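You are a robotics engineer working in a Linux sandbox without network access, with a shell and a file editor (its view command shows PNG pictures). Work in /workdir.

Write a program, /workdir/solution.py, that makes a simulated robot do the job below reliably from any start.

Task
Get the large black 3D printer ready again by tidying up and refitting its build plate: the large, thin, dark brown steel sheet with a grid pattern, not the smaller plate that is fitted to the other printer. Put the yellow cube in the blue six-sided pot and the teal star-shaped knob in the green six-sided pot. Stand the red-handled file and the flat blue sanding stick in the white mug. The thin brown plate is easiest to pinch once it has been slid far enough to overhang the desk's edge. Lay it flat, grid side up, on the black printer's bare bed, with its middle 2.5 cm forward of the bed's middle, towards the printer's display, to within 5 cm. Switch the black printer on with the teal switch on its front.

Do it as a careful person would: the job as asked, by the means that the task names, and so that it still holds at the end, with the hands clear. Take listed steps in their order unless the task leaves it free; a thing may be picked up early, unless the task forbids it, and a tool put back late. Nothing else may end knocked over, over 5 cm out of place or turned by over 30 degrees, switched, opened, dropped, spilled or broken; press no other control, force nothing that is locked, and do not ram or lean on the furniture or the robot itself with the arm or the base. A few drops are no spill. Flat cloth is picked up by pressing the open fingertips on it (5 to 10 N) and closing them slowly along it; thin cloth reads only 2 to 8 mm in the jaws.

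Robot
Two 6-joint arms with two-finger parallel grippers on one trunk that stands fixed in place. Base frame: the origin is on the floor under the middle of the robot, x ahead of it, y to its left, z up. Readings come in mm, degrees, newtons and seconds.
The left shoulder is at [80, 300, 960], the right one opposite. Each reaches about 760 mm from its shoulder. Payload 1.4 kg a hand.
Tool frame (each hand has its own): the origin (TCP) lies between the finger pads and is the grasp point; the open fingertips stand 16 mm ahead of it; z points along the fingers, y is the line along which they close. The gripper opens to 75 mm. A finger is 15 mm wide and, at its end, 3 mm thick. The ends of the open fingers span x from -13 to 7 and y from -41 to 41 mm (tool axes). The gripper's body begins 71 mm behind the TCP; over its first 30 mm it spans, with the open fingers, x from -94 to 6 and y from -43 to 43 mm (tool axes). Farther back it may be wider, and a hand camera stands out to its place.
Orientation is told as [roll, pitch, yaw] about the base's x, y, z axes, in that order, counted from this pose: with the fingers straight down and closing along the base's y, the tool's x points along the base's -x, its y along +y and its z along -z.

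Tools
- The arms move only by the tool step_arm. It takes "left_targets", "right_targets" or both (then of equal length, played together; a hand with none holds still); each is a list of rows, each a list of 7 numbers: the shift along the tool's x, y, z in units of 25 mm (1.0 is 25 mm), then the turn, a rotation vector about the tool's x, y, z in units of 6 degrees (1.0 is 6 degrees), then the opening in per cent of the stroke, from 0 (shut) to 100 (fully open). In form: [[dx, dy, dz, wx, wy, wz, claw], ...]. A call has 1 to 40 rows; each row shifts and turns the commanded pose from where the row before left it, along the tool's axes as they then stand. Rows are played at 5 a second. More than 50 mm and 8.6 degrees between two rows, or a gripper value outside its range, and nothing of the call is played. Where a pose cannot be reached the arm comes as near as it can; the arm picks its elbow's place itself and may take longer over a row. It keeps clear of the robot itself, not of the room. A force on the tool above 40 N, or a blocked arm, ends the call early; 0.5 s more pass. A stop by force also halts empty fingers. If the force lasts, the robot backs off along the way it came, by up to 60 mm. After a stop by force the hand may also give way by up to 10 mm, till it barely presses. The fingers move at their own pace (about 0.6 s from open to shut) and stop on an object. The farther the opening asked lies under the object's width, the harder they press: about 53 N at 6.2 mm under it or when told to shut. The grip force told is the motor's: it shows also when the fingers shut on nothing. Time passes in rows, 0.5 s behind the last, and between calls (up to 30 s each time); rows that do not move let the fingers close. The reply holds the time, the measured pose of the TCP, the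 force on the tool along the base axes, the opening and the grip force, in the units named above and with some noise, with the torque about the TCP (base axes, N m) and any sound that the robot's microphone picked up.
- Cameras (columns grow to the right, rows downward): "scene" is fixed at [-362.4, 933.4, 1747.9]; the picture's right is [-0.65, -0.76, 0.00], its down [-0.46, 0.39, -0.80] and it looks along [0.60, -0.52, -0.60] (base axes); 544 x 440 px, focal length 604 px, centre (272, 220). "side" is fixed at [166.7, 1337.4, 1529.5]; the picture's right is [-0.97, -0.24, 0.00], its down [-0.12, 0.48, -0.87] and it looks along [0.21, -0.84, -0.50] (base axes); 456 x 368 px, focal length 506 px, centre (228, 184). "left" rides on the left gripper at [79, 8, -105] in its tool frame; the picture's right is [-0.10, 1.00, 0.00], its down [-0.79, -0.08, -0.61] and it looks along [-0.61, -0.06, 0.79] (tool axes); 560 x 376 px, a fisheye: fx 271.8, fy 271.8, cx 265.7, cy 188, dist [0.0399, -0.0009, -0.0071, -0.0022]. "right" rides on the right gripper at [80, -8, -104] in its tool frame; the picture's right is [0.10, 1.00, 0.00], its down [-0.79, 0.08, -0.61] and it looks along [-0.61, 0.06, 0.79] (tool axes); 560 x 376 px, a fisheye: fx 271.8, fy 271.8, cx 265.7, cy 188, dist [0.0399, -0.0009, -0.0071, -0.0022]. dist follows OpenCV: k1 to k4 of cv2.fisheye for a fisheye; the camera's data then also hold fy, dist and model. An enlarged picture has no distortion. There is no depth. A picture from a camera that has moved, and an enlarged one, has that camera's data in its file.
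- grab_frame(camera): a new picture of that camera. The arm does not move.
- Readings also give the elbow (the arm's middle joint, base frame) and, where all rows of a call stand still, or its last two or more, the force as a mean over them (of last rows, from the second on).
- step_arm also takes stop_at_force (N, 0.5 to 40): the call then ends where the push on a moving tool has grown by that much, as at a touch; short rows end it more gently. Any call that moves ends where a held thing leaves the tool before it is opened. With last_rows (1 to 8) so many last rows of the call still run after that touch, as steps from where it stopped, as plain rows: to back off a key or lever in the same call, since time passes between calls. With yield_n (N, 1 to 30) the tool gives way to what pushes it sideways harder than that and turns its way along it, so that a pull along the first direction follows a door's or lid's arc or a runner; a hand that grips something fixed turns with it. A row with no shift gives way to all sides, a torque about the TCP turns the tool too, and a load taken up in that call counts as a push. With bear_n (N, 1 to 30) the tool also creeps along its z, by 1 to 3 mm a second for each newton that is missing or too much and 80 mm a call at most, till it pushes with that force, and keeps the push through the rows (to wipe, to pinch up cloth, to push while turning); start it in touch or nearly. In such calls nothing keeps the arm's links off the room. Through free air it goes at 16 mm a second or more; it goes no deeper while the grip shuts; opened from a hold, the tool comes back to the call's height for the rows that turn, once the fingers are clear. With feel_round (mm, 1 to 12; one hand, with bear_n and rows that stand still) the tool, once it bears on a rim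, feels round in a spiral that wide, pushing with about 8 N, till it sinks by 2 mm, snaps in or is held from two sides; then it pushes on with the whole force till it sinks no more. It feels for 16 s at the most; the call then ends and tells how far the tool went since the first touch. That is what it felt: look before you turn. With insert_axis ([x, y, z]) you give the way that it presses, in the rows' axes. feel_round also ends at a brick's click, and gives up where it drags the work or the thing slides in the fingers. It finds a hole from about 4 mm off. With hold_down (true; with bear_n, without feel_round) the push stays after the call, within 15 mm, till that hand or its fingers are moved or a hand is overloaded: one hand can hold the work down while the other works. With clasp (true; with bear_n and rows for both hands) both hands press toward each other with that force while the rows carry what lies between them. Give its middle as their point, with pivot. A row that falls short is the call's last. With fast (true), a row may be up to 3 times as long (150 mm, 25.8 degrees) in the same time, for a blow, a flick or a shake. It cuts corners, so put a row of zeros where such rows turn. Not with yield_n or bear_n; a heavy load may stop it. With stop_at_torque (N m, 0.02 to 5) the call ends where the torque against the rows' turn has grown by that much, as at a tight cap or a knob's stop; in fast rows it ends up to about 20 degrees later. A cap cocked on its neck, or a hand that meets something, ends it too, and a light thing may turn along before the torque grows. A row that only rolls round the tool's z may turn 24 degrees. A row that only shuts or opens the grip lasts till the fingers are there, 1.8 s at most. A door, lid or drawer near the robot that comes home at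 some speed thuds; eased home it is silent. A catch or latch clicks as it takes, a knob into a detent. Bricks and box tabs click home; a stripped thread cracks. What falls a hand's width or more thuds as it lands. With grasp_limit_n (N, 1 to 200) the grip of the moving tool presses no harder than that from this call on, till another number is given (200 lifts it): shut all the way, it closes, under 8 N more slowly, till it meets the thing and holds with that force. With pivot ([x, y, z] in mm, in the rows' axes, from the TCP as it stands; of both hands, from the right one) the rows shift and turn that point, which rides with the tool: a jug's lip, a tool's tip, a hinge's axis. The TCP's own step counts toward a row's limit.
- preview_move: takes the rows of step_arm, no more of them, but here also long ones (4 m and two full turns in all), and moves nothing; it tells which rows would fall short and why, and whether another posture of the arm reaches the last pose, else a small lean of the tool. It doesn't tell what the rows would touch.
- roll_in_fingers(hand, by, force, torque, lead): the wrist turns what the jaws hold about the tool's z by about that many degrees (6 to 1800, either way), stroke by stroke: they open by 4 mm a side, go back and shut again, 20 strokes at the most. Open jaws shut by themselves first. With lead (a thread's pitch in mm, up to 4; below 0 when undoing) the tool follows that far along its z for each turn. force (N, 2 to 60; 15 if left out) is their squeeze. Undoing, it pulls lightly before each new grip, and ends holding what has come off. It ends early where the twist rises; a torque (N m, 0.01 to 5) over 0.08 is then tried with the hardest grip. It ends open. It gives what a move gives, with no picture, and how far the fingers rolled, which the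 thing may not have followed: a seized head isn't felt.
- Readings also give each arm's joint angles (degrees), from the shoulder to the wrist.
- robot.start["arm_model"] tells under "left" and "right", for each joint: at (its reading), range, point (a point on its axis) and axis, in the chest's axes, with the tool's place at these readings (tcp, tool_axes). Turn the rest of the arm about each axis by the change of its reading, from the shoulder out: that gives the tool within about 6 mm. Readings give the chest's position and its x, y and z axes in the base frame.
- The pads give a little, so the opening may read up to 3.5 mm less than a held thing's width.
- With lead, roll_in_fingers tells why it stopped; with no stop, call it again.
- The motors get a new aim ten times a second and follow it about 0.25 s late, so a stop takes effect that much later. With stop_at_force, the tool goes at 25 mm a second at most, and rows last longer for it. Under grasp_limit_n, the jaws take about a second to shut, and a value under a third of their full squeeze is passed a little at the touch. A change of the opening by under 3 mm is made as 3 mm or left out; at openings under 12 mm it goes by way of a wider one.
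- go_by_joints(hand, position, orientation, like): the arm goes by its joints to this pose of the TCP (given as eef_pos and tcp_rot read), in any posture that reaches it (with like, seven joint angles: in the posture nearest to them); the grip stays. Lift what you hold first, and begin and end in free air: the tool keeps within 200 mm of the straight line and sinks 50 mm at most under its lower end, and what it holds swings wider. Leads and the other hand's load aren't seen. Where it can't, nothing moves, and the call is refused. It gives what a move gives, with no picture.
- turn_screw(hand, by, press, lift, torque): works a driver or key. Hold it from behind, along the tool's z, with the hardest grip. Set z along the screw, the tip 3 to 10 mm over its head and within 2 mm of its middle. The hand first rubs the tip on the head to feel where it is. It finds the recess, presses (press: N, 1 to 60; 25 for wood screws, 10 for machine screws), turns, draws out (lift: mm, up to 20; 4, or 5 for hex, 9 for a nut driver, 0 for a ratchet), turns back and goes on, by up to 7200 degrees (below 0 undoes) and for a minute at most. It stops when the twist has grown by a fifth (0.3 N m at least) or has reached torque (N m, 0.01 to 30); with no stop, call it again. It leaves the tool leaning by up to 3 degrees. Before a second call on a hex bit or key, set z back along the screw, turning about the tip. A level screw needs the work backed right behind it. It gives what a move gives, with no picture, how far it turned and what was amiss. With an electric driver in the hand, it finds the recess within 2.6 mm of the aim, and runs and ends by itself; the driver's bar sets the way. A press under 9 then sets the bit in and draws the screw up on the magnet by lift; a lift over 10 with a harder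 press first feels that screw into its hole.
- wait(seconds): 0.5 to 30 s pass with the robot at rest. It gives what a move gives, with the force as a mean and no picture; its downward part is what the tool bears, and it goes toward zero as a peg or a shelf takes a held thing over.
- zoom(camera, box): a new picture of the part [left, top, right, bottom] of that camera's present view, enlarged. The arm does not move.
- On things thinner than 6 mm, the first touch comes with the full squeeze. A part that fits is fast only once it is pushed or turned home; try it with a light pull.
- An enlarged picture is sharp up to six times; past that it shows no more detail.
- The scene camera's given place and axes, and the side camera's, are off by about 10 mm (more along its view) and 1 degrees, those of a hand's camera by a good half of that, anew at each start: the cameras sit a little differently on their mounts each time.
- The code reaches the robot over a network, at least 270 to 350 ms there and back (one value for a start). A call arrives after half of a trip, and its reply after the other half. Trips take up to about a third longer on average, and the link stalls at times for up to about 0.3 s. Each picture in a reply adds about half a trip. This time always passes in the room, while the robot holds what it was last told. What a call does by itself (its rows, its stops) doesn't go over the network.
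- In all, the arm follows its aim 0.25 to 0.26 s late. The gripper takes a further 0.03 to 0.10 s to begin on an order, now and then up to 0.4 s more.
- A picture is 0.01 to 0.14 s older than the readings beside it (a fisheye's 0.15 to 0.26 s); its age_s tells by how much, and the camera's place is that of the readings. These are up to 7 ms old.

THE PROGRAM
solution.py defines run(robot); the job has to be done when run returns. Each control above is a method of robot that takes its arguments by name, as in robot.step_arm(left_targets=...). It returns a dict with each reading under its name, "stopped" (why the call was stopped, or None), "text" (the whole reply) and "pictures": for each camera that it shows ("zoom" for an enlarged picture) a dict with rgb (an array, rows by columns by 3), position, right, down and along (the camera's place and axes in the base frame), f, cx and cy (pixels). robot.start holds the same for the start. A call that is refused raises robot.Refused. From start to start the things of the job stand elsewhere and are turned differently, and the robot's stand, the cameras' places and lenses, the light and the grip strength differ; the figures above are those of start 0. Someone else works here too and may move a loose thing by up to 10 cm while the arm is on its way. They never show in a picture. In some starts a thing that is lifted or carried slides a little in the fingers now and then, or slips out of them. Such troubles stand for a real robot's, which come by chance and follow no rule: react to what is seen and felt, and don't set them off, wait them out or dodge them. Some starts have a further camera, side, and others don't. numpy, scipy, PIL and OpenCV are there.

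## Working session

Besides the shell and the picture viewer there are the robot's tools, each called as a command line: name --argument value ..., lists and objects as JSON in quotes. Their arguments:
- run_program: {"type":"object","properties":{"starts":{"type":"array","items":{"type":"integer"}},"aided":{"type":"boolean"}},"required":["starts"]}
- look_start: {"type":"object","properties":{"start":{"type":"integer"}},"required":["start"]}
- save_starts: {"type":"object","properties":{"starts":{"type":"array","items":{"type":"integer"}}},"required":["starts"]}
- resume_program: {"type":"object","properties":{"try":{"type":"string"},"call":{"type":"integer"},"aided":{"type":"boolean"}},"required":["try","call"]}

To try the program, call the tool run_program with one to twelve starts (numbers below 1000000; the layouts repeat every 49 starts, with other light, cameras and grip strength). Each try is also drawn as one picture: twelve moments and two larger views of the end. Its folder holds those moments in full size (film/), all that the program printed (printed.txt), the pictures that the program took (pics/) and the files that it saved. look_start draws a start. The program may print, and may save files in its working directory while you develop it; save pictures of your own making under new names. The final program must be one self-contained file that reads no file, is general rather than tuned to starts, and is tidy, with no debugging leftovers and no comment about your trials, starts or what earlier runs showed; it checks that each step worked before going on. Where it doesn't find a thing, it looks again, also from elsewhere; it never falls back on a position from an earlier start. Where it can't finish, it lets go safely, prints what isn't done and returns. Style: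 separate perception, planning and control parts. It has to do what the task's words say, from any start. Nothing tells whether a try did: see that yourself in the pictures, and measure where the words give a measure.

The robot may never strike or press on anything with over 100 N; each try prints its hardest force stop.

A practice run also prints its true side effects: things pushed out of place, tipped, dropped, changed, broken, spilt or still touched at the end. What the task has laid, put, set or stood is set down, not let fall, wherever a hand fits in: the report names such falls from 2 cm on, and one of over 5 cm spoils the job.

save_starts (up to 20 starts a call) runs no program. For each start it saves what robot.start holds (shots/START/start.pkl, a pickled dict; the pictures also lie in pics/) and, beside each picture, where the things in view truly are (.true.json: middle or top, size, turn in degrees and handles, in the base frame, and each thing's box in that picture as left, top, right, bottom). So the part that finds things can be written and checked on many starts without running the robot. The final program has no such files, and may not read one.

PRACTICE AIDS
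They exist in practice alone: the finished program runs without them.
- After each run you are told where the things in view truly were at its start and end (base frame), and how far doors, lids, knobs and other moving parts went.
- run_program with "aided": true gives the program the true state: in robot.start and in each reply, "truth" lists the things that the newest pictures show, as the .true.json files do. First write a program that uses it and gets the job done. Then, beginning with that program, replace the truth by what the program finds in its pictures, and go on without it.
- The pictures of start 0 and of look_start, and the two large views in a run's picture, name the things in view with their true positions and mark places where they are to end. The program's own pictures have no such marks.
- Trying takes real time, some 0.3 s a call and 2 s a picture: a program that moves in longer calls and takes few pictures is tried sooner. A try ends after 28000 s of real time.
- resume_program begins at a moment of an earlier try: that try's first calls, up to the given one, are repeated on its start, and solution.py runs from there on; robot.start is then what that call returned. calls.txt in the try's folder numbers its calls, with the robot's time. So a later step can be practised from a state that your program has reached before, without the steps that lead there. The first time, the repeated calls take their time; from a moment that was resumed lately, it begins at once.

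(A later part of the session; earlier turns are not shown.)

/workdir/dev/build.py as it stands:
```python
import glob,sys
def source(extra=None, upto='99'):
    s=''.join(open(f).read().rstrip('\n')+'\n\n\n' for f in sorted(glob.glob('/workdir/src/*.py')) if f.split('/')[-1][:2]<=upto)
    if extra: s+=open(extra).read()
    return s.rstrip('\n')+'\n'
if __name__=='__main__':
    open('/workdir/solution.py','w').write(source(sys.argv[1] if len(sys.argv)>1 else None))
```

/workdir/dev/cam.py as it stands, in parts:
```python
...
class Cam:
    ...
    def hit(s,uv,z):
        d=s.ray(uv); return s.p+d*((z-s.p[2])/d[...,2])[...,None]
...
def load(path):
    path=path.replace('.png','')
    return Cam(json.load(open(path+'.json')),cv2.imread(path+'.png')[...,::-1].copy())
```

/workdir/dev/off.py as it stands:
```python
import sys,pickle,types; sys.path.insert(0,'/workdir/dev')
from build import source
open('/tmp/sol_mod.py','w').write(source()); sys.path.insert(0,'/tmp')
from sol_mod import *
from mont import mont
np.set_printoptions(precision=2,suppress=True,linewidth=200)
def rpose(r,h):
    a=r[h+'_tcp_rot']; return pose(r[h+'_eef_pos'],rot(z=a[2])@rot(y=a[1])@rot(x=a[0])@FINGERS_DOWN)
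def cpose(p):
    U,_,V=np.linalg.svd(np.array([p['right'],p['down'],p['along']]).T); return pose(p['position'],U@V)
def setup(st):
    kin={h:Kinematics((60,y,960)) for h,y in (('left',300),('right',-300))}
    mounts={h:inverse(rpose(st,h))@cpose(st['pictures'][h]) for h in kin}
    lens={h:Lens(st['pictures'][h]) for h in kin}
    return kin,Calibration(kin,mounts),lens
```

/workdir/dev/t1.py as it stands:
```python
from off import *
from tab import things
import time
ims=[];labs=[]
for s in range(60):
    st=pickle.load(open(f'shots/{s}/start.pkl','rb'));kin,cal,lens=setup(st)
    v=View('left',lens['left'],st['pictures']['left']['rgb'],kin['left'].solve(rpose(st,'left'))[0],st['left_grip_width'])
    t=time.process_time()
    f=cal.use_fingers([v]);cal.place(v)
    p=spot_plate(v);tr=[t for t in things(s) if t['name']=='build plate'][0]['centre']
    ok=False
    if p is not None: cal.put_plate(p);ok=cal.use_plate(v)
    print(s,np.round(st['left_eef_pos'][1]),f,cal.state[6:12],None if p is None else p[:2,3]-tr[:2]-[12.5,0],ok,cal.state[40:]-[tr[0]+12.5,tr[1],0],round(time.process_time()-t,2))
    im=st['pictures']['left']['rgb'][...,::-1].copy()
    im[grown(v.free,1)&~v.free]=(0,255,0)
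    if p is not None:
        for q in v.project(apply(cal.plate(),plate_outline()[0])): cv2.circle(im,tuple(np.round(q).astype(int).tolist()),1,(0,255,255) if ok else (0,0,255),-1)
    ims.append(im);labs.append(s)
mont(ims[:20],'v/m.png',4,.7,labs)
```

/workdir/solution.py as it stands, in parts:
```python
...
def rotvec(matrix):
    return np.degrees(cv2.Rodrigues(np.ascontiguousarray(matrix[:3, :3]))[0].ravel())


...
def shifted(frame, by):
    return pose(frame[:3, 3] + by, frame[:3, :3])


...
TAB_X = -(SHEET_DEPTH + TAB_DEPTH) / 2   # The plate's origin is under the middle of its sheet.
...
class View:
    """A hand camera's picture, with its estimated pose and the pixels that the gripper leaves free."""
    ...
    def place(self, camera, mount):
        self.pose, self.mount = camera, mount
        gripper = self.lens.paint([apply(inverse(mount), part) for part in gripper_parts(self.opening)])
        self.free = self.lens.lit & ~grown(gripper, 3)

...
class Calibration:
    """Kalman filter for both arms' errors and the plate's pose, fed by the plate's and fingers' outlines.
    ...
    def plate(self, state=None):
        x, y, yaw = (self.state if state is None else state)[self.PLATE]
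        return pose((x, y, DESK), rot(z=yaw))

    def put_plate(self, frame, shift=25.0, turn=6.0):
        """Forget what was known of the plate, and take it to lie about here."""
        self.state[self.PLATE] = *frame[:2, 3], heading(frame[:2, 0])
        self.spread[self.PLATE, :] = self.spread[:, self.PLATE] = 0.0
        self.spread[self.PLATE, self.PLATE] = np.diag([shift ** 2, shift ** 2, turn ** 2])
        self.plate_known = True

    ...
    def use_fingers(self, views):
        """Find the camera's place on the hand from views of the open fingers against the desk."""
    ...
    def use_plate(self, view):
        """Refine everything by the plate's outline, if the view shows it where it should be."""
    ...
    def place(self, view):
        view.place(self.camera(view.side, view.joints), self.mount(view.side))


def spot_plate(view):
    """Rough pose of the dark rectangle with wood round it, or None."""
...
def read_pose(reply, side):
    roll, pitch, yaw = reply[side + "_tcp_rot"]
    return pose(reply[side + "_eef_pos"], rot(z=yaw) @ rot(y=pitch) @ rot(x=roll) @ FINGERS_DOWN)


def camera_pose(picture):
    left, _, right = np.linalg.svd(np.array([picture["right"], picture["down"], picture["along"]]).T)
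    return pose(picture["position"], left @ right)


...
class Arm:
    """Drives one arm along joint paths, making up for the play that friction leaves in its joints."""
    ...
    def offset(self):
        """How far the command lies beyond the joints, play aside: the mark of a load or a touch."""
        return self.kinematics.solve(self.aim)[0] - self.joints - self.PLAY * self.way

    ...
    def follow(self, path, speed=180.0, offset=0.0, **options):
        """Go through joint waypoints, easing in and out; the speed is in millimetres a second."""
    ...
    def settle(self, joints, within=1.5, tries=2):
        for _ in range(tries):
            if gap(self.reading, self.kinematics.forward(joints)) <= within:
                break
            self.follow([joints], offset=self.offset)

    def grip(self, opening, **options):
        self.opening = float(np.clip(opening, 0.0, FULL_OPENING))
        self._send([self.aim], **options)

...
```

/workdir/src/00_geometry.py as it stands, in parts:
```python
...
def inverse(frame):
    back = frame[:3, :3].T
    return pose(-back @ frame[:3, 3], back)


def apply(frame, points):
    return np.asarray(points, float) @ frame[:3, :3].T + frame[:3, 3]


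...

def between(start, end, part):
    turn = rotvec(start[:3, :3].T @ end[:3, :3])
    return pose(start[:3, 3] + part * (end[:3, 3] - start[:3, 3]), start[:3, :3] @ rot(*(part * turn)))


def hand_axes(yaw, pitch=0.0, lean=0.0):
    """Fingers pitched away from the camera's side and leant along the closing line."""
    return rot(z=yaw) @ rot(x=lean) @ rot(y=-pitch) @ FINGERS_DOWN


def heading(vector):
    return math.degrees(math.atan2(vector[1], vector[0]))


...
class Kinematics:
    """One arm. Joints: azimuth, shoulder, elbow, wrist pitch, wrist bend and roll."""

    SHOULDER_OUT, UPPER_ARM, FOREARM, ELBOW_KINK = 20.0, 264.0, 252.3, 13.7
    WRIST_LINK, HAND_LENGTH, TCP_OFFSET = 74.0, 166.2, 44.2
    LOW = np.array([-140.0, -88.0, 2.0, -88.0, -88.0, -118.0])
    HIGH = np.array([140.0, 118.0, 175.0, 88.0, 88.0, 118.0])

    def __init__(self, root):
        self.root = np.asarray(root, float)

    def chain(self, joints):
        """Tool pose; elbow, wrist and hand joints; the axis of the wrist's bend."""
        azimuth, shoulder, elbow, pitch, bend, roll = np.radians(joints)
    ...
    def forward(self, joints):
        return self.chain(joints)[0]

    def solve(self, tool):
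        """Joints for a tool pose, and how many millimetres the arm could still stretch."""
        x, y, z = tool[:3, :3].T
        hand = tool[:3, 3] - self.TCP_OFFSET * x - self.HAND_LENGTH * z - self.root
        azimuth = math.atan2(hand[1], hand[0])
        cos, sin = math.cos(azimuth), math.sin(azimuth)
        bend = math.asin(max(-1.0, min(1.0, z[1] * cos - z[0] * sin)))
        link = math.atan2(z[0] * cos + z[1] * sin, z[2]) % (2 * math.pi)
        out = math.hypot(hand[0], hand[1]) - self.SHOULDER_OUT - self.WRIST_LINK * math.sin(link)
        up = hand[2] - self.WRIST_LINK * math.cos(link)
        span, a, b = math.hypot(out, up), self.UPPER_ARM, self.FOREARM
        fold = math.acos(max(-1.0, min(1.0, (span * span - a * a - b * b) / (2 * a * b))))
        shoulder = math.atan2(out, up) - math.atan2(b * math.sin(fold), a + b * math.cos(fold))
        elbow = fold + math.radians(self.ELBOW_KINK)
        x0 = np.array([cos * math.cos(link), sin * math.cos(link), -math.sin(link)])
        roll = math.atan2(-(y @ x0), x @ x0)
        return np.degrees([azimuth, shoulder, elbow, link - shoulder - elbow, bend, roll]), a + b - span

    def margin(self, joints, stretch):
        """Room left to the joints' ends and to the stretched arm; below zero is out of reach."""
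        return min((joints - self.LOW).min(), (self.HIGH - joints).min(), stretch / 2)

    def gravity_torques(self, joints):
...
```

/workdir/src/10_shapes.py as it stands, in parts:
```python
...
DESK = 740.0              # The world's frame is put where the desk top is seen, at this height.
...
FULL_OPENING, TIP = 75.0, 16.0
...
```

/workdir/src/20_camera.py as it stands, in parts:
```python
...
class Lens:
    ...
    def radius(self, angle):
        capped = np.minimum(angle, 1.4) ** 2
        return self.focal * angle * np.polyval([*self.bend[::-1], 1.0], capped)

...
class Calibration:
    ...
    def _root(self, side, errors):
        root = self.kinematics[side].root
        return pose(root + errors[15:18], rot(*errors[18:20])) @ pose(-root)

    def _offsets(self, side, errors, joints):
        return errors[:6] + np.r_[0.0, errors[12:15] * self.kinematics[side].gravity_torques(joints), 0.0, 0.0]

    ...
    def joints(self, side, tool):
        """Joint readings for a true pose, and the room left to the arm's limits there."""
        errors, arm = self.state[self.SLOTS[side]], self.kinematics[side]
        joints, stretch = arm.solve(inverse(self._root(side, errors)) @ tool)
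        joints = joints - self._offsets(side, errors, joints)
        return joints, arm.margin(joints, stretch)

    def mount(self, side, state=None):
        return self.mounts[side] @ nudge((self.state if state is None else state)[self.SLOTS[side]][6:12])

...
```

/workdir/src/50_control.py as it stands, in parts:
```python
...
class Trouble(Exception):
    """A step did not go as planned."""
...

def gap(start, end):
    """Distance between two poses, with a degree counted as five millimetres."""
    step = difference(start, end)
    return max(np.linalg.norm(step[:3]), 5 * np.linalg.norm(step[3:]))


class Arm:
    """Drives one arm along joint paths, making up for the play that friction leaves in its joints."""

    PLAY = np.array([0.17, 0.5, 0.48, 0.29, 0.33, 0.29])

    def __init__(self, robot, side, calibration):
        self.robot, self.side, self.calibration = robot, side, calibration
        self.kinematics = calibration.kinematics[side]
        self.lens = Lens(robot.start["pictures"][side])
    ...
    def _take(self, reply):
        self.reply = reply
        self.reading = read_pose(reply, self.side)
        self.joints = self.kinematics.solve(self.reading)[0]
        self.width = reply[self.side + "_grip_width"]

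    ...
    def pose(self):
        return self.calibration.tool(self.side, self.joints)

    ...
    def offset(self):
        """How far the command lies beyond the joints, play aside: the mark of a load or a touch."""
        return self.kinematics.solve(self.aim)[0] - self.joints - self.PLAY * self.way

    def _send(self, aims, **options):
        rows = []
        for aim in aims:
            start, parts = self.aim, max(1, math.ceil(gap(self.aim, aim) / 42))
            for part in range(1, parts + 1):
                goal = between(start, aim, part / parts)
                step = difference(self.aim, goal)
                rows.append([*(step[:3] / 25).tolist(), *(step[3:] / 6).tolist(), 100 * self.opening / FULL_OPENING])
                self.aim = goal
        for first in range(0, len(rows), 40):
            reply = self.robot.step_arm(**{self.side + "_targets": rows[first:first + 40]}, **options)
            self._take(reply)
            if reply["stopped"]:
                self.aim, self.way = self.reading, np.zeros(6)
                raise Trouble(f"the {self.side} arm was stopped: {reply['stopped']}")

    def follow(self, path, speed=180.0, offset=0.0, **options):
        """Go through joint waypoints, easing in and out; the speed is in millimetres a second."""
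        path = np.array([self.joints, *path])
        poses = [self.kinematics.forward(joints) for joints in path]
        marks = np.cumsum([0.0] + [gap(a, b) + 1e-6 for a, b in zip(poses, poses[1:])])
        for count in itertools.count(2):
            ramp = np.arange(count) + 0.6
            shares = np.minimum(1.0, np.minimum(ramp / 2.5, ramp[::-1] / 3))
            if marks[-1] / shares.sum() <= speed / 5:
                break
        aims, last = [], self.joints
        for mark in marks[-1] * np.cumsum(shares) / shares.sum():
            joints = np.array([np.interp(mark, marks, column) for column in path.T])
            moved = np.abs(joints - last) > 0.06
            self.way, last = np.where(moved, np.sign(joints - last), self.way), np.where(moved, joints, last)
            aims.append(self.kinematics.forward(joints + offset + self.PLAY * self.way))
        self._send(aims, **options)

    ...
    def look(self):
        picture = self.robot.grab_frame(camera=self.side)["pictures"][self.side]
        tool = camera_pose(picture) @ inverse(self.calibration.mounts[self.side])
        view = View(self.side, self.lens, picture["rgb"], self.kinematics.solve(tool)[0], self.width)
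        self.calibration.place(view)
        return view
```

View /workdir/v/m.png

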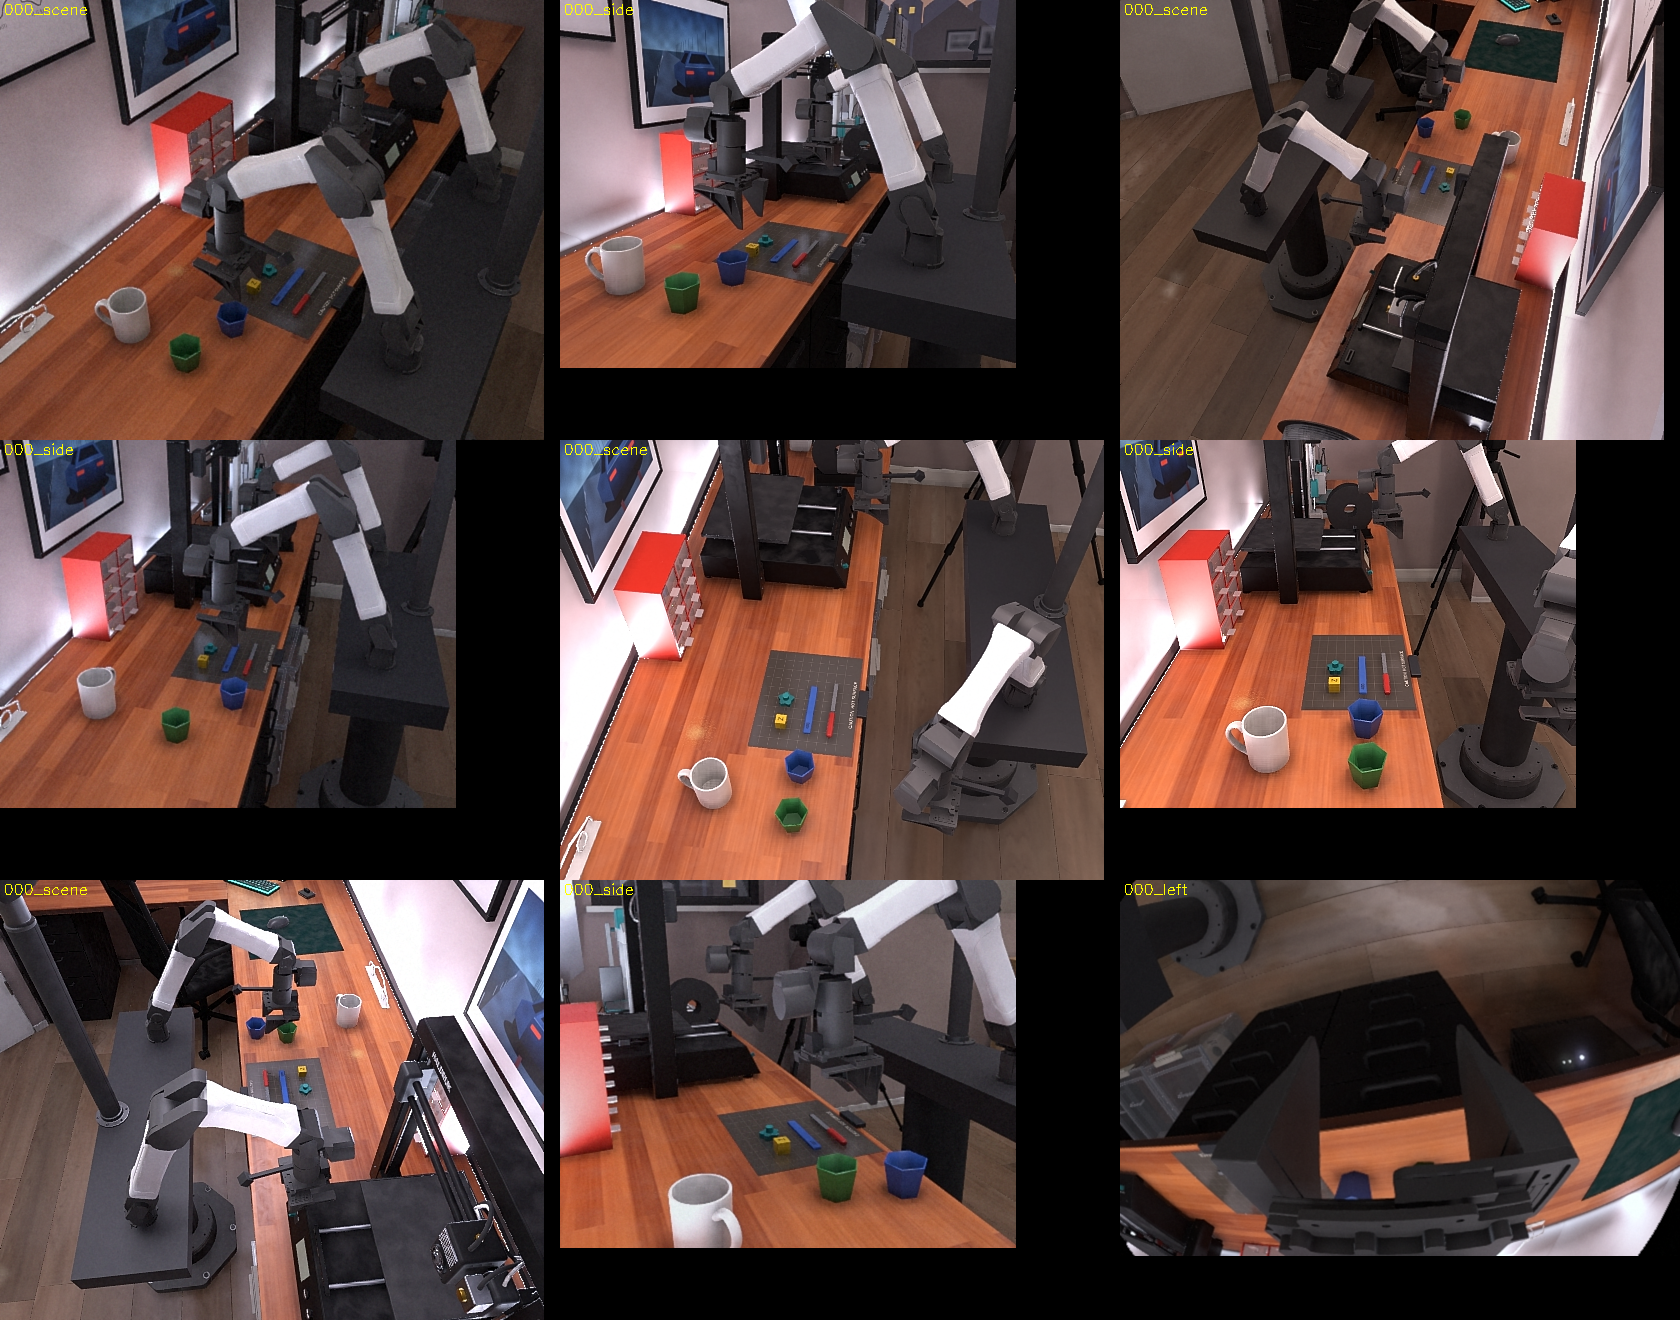

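```bash
cd /workdir && python3 - <<'E'
import sys; sys.path.insert(0,'dev')
from cam import *
np.set_printoptions(precision=0,suppress=True)
c=load('shots/10/pics/000_scene')
for z in (880,893,905): print(z,[c.hit(p,z) for p in ((405,306),(526,313),(404,67),(487,64),(445,88),(490,165))])
c=load('shots/25/pics/000_scene')
for z in (880,893,905): print(z,[c.hit(p,z) for p in ((72,400),(191,405),(116,130),(192,130),(142,335),(112,233))])
import pickle
st=pickle.load(open('shots/0/start.pkl','rb'));print(st['arm_model']['left'])
E
```

```text
880 [array([191., 451., 880.]), array([-61., 434., 880.]), array([ 190., -377.,  880.]), array([ -57., -425.,  880.]), array([  73., -294.,  880.]), array([-26.,   3., 880.])]
893 [array([194., 459., 893.]), array([-55., 442., 893.]), array([ 192., -359.,  893.]), array([ -52., -407.,  893.]), array([  77., -277.,  893.]), array([-21.,  17., 893.])]
905 [array([196., 466., 905.]), array([-50., 450., 905.]), array([ 194., -343.,  905.]), array([ -47., -390.,  905.]), array([  80., -261.,  905.]), array([-17.,  29., 905.])]
880 [array([ -67., -424.,  880.]), array([ 176., -455.,  880.]), array([-103.,  462.,  880.]), array([151., 440., 880.]), array([  61., -292.,  880.]), array([-50.,  14., 880.])]
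893 [array([ -61., -428.,  893.]), array([ 178., -459.,  893.]), array([-97., 445., 893.]), array([153., 423., 893.]), array([  64., -299.,  893.]), array([-45.,   3., 893.])]
905 [array([ -56., -433.,  905.]), array([ 180., -463.,  905.]), array([-91., 429., 905.]), array([155., 407., 905.]), array([  68., -305.,  905.]), array([-41.,  -7., 905.])]
{'at': [0.33, 26.7, 0.0, 93.2, 60.18, 90.43, -0.26], 'range': [[-148.0, 173.0], [-88.0, 118.0], [0.0, 0.0], [2.0, 175.0], [-88.0, 88.0], [2.0, 178.0], [-118.0, 118.0]], 'point': [[60.0, 300.0, -40.9], [80.0, 299.9, 0.0], [80.0, 299.9, 0.0], [198.6, 299.2, 235.9], [440.9, 297.8, 165.7], [480.3, 297.6, 91.7], [440.8, 298.1, 56.4]], 'axis': [[0.0, 0.0, -1.0], [0.0058, 1.0, 0.0], [0.0, 0.0, 0.0], [0.0058, 1.0, 0.0], [0.0058, 1.0, 0.0], [1.0, -0.0058, -0.0014], [0.0013, -0.0076, 1.0]], 'slides': [False, False, False, False, False, False, False], 'tcp': [396.6, 299.5, -74.5], 'tool_axes': [[-0.9999, 0.0103, 0.0014], [0.0103, 0.9999, 0.0076], [-0.0013, 0.0076, -1.0]]}
```

```bash
cd /workdir && cat > src/40_planning.py <<'E'
# ======================================================================================
# Planning
# ======================================================================================


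def block(frame, xs, ys, zs, radius=0.0):
    """An upright obstacle: a box in a level frame, its sides pushed out by the radius."""
    middle = apply(frame, (np.mean(xs), np.mean(ys), np.mean(zs)))
    return np.r_[middle, frame[:2, 0], np.ptp(xs) / 2, np.ptp(ys) / 2, np.ptp(zs) / 2, radius]


def post(at, radius, top):
    return block(pose((at[0], at[1], 0.0)), (0, 0), (0, 0), (DESK - 50, top), radius)


ROBOT_BODY = [block(pose(), (-90, 172), (-445, 445), (825, 895)), post((-40, 0), 45, 2000),
              post((60, 300), 60, 1010), post((60, -300), 60, 1010)]
HAND_BALLS = np.array([*([x, y, -87, 17] for x in (-78, -44, -10) for y in (-33, 0, 33)),
                       [-44, 0, -118, 33], [-44, 0, -145, 33], [82, 0, -107, 23], [35, 0, -120, 11]], float)


def finger_balls(opening):
    half = opening / 2
    edges = ((2, 1, 13, 4), (2, 2, 0, 5), (1, 4, -15, 6), (-1, 7, -30, 9), (-5, 11, -52, 14),
             (-12, 1, 7, 4), (-22, 2, -8, 5), (-33, 4, -28, 7), (-45, 9, -52, 13))
    return np.array([[x, side * (half + y), z, radius] for x, y, z, radius in edges for side in (-1, 1)], float)


def distances(balls, blocks):
    """For each ball, its distance from the nearest obstacle."""
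    blocks = np.asarray(blocks)
    x, y, z = np.moveaxis(balls[:, None, :3] - blocks[:, :3], -1, 0)
    cos, sin = blocks[:, 3:5].T
    outside = np.maximum(np.abs([x * cos + y * sin, y * cos - x * sin]) - blocks[:, 5:7].T[:, None], 0.0)
    aside, above = np.hypot(*outside) - blocks[:, 8], np.abs(z) - blocks[:, 7]
    apart = np.where((aside > 0) & (above > 0), np.hypot(aside, above), np.maximum(aside, above))
    return apart.min(axis=1) - balls[:, 3]


class Planner:
    """Chooses poses and paths of one arm that are in reach and clear of the obstacles."""

    def __init__(self, calibration, side, blocks, opening=FULL_OPENING, load=()):
        self.calibration, self.side, self.kinematics = calibration, side, calibration.kinematics[side]
        self.blocks = ROBOT_BODY + list(blocks)
        self.near = np.r_[finger_balls(opening), np.reshape(load, (-1, 4))]

    def azimuth(self, point):
        return heading(point[:2] - self.kinematics.root[:2])

    def clearance(self, joints, touching=False):
        """Free millimetres round the hand and forearm; touching lets fingers and load meet the desk."""
        tool = self.calibration.tool(self.side, joints)
        read, (elbow, wrist, hand), axis = self.kinematics.chain(joints)
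        links = apply(tool @ inverse(read), [(elbow + wrist) / 2, wrist, hand, hand - 62 * axis])
        own = np.r_[self.near, HAND_BALLS]
        balls = np.r_[np.c_[apply(tool, own[:, :3]), own[:, 3]], np.c_[links, (42, 46, 40, 40)]]
        heights = balls[:, 2] - balls[:, 3] - DESK
        room = distances(balls, self.blocks)
        if touching:
            heights[:len(self.near)] = np.inf
            room[:len(self.near)] += 8.0
        return min(room.min(), heights.min())

    def penalty(self, poses, touching):
        total = 0.0
        for tool in poses:
            joints, margin = self.calibration.joints(self.side, tool)
            room = self.clearance(joints, touching) if margin >= 3 else -1.0
            if room < 4:
                return math.inf
            total = max(total, 1.5 * max(0.0, 9 - margin) + max(0.0, 18 - room))
        return total

    def best(self, options, touching=False):
        """The cheapest feasible of options, each a cost and a list of poses; None if there is none."""
        least, chosen = math.inf, None
        for cost, poses in sorted(options, key=lambda option: option[0]):
            if cost >= least:
                break
            cost += self.penalty(poses, touching)
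            if cost < least:
                least, chosen = cost, poses
        return chosen

    def line(self, start, end):
        """Joint waypoints along the straight way between two poses."""
        parts = max(1, math.ceil(gap(start, end) / 15))
        return [self.calibration.joints(self.side, between(start, end, part / parts))[0] for part in range(1, parts + 1)]

    def route(self, start, end):
        """Joint waypoints from one posture to another, raised as far as it takes to stay clear."""
        def raised(joints, by):
            return np.clip(joints + by * np.array([0, -1, 0, 0.5, 0, 0]), Kinematics.LOW + 3, Kinematics.HIGH - 3)

        ends = [self.clearance(joints) for joints in (start, end)]
        most, chosen = -math.inf, None
        for first, second in sorted(itertools.product((0, 5, 11, 20, 32), repeat=2), key=sum):
            corners = [start, raised(start, first), raised(end, second), end]
            path = np.concatenate([np.linspace(a, b, 2 + int(np.abs(b - a).max() / 3))[1:]
                                   for a, b in zip(corners, corners[1:])])
            spare = min(self.clearance(joints) - min(25.0, *(room - 1 + np.abs(joints - at).max()
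                                                             for room, at in zip(ends, (start, end))))
                        for joints in path)
            if spare > most:
                most, chosen = spare, path
            if spare >= 0:
                break
        return chosen if most > -18 else None

    def viewpoint(self, target, distance, pitch=5.0, turn=0.0, angle=18.0):
        """A pose that shows the target from a distance, this angle away from the fingers' direction."""
        target = np.asarray(target, float)
        seen = self.calibration.mount(self.side)[:3, 3]
        ray = np.array([-math.sin(math.radians(angle)), 0.0, math.cos(math.radians(angle))])
        options = []
        for tilt, swing, scale in itertools.product((0, 8, -8, 16, 25, 35, 45), (0, 15, -15, 35, -35), (1, 0.85, 1.2)):
            axes = hand_axes(self.azimuth(target) + turn + swing, pitch + tilt)
            options.append((abs(tilt) + 0.4 * abs(swing) + 60 * abs(scale - 1),
                            [pose(target - axes @ (seen + scale * distance * ray), axes)]))
        chosen = self.best(options)
        return chosen and chosen[0]


E
python3 - <<'E'
import re
p='/workdir/src/50_control.py';s=open(p).read()
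g=s[s.index('def gap('):s.index('class Arm:')]
s=s.replace(g,'')
s=s.replace('''            if reply["stopped"]:
                self.aim, self.way = self.reading, np.zeros(6)
''','''            if reply["stopped"] or gap(self.aim, self.reading) > 45:
                self.aim, self.way = self.reading, np.zeros(6)
''')
s=s.replace('''        poses = [self.kinematics.forward(joints) for joints in path]
''','''        if min(self.kinematics.slack(joints) for joints in path[1:]) < 0.7:
            raise Trouble(f"the way is out of the {self.side} arm's reach")
        poses = [self.kinematics.forward(joints) for joints in path]
''')
open(p,'w').write(s)
p='/workdir/src/00_geometry.py';s=open(p).read()
s=s.replace('def between(',g+'def between(')
s=s.replace('''    def margin(self, joints, stretch):
        """Room left to the joints' ends and to the stretched arm; below zero is out of reach."""
        return min((joints - self.LOW).min(), (self.HIGH - joints).min(), stretch / 2)
''','''    def margin(self, joints):
        """Degrees left to the joints' ends; the elbow's end is taken short of the stretched arm."""
        return min((joints - self.LOW).min(), (self.HIGH - joints).min())
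''')
s=s.replace('LOW = np.array([-140.0, -88.0, 2.0,','LOW = np.array([-140.0, -88.0, 24.0,')
s=s.replace('"""Joints for a tool pose, and how many millimetres the arm could still stretch."""','"""Joints for a tool pose; the arm is stretched towards one that is too far away."""')
s=s.replace("bend, roll]), a + b - span","bend, roll])")
open(p,'w').write(s)
p='/workdir/src/20_camera.py';s=open(p).read()
s=s.replace('''        joints, stretch = arm.solve(inverse(self._root(side, errors)) @ tool)
        joints = joints - self._offsets(side, errors, joints)
        return joints, arm.margin(joints, stretch)''','''        true = arm.solve(inverse(self._root(side, errors)) @ tool)
        joints = true - self._offsets(side, errors, true)
        return joints, min(arm.margin(joints), arm.margin(true) + 4)''')
open(p,'w').write(s)
p='/workdir/src/50_control.py';s=open(p).read()
s=s.replace('.solve(self.reading)[0]','.solve(self.reading)').replace('.solve(self.aim)[0]','.solve(self.aim)').replace('.solve(tool)[0]','.solve(tool)').replace('kinematics.slack(','kinematics.margin(')
open(p,'w').write(s)
E
sed -i 's/solve(rpose(st,.left.))\[0\]/solve(rpose(st,"left"))/' dev/t1.py
cat > dev/t2.py <<'E'
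from off import *
import time
st=pickle.load(open('shots/0/start.pkl','rb'));kin,cal,lens=setup(st)
P=Planner(cal,'left',[])
for tg,d,p,t in (((480,150,740),400,5,0),((480,150,740),360,0,0),((520,450,760),400,5,0),((720,420,790),400,10,0),((480,150,740),300,-10,70),((580,100,740),300,-10,70),((400,100,740),300,25,0)):
    t0=time.process_time();T=P.viewpoint(tg,d,p,t);q,m=cal.joints('left',T);print(tg,T[:3,3],T[:3,2],q,m,P.clearance(q),time.process_time()-t0)
    t0=time.process_time();r=P.route(kin['left'].solve(rpose(st,'left')),q);print(len(r),time.process_time()-t0)
read,(e,w,h),ax=kin['left'].chain(kin['left'].solve(rpose(st,'left')));print(e,w,h,ax)
E
python3 dev/t2.py
```

```text
(480, 150, 740) [377.79 178.54 999.14] [ 0.21 -0.08 -0.97] [-20.9   12.18  84.81  69.09   0.28  -1.21] 18.912576857193983 168.53265369867958 0.004664109999999999
9 0.002974000000000032
(480, 150, 740) [415.95 164.91 971.43] [ 0.13 -0.05 -0.99] [-20.73  26.22  71.9   72.85   0.15  -1.06] 15.153961249066512 206.74559988773004 0.00391510000000006
10 0.0030324099999999854
(520, 450, 760) [ 421.69  410.05 1019.14] [ 0.21  0.07 -0.97] [16.94 22.04 67.01 76.92  0.25 -1.09] 11.080614093245387 211.2099661975469 0.0042627800000000216
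11 0.00390208000000003
(720, 420, 790) [529.27 377.69 990.62] [ 0.56  0.1  -0.82] [ 9.27 21.99 78.53 43.23  0.59 -0.85] 44.771045906470235 231.41651802216506 0.007420670000000018
8 0.002852900000000047
(480, 150, 740) [494.22 162.98 920.87] [-0.07 -0.16 -0.98] [ -8.72  49.01  48.77  83.82  -9.61 -73.83] 4.178881417985465 164.44924882163662 0.004921909999999974
27 0.0071207300000000195
(580, 100, 740) [510.19  43.93 898.33] [ 0.35  0.24 -0.91] [-32.7   56.41  37.3   74.48  22.83 -64.54] 13.304827164265568 141.73144376022412 0.010494400000000015
24 0.006379649999999959
(400, 100, 740) [319.29 138.77 898.33] [ 0.36 -0.21 -0.91] [-32.03  -3.04 126.68  30.53   0.66  -1.42] 48.31718314759 56.164119926357216 0.0038392299999999713
14 0.004465249999999976
[ 198.91  299.23 1195.7 ] [ 441.3   297.87 1125.72] [ 441.18  297.87 1051.72] [-1.    0.01  0.  ]
```

```bash
cd /workdir && cat > dev/e4.py <<'E'
import pickle
np.set_printoptions(precision=2,suppress=True,linewidth=200)
def run(robot):
    st=robot.start
    kin={h:Kinematics((60,y,st['chest position'][2])) for h,y in (('left',300),('right',-300))}
    cal=Calibration(kin,{h:inverse(read_pose(st,h))@camera_pose(st['pictures'][h]) for h in kin})
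    L,R=Arm(robot,'left',cal),Arm(robot,'right',cal)
    log=[];last={t['name']:t for t in st['truth']}
    out=open('out.txt','w')
    def pr(*a): print(*a,file=out,flush=True)
    def look(a):
        r=robot.grab_frame(camera=a.side);p=r['pictures'][a.side];last.update({t['name']:t for t in r.get('truth',[])})
        tool=camera_pose(p)@inverse(cal.mounts[a.side])
        v=View(a.side,a.lens,p['rgb'],a.kinematics.solve(tool),a.width);cal.place(v);log.append((a.side,p,a.width,r.get('truth')))
        pickle.dump(({k:v for k,v in st.items() if k!='pictures'},{h:st['pictures'][h] for h in kin},log),open('log.pkl','wb'));return v
    sw=np.array(last['portal printer power switch']['centre']) if 'portal printer power switch' in last else None
    blocks=[block(pose(),(200,900),(-900,900),(700,840))]
    def jgo(a,T,**k):
        q,m=cal.joints(a.side,T);a.follow(Planner(cal,a.side,blocks).route(a.joints,q),**k)
        pr('j',a.side,'m%.0f'%m,'err',a.joints-q,(a.pose-T)[:3,3])
        return q
    def vgo(a,*x,**k):
        jgo(a,Planner(cal,a.side,blocks).viewpoint(*x,**k));return look(a)
    def lgo(a,T,speed=80,**k):
        path=Planner(cal,a.side,[]).line(a.pose,T)
        a.follow(path,speed,**k);pr('l',a.side,'err',a.joints-path[-1],(a.pose-T)[:3,3],'F',a.reply[a.side+'_force'],'w',a.width);return path[-1]
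    def tr(a,s=''):
        last.update({t['name']:t for t in robot.grab_frame(camera='side').get('truth',[])});look(a)
        t=last['build plate']
        print(s,t['centre'],t['yaw'],t['tilt'],t['foot_top_z'],'tool',a.pose[:3,3].round(1),rotvec(a.pose[:3,:3]@hand_axes(-90).T).round(1),'F',a.reply[a.side+'_force'],a.reply[a.side+'_moment'],a.width,'off',a.offset.round(1))
    L.opening=0;R.opening=0
    lgo(R,shifted(R.pose,(-40,0,90)),180)
    lgo(L,shifted(L.pose,(0,0,70)),180)
    v=vgo(L,(480,150,740),410,0)
    pc=np.array(last['build plate']['centre'])+[12.5,0,0]
    p=spot_plate(v);print('spot',None if p is None else p[:2,3]-pc[:2])
    cal.put_plate(pose(pc));pr(cal.use_plate(v))
    v=vgo(L,(720,400,790),420,10);pr(cal.use_plate(v))
    v=vgo(L,(470,450,770),400,0);pr(cal.use_plate(v))
    L.opening=75
    v1=vgo(L,pc+[0,260,0],330,0,0,30);v2=vgo(L,pc+[0,150,0],300,-10,70)
    print('fingers',cal.use_fingers([v1,v2]),cal.state[6:12])
    for u in (v1,v2): cal.place(u);pr(cal.use_plate(u))
    L.opening=0
    for x in ((pc,300,25,0),(pc,300,-5,-60)):
        pr(cal.use_plate(vgo(L,*x)),cal.state[:20],cal.state[40:]-[pc[0],pc[1],0])
    vgo(R,(480,-330,790),400,5)
    sw=np.array(last['portal printer power switch']['centre'])
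    vgo(R,sw+[0,-60,0],260,25)
    R.opening=75
    vgo(R,sw+[20,170,-54],330,5)
    R.opening=0
    vgo(R,sw+[200,-132,90],380,35)
    jgo(R,pose((250,-520,1000),hand_axes(-45,10)))
    blocks.clear()
    tab=cal.plate()@pose((TAB_X,0,0))
    G=lambda z,dx=0,dy=0,lean=0: tab@pose((dx,dy,z),hand_axes(-90,0,lean))
    L.opening=50
    q=jgo(L,G(70));L.settle(q);pr(cal.use_plate(look(L)));tab=cal.plate()@pose((TAB_X,0,0))
    q=lgo(L,G(17),50);L.settle(q);tr(L,'down')
    L.grip(0);tr(L,'grip')
    lgo(L,G(17,-30,0),50);tr(L,'slide')
    lgo(L,G(80,-30,0),50);tr(L,'lift')
    q=cal.joints('left',G(80,-30,0))[0];L.settle(q);tr(L,'settle')
    off=L.offset
    lgo(L,G(160,-30,0),80,offset=off)
    lgo(L,G(160,-30,60),120,offset=off);tr(L,'carry')
    robot.wait(seconds=8);tr(L,'wait')
    lgo(L,G(30,-10,0),80,offset=off)
    lgo(L,G(17,-10,0),40);tr(L,'put')
    L.grip(50)
    lgo(L,G(100,-10,0),80)
E
python3 dev/build.py dev/e4.py && python3 -c "import ast;ast.parse(open('solution.py').read())"
```

```text
(no output)
```

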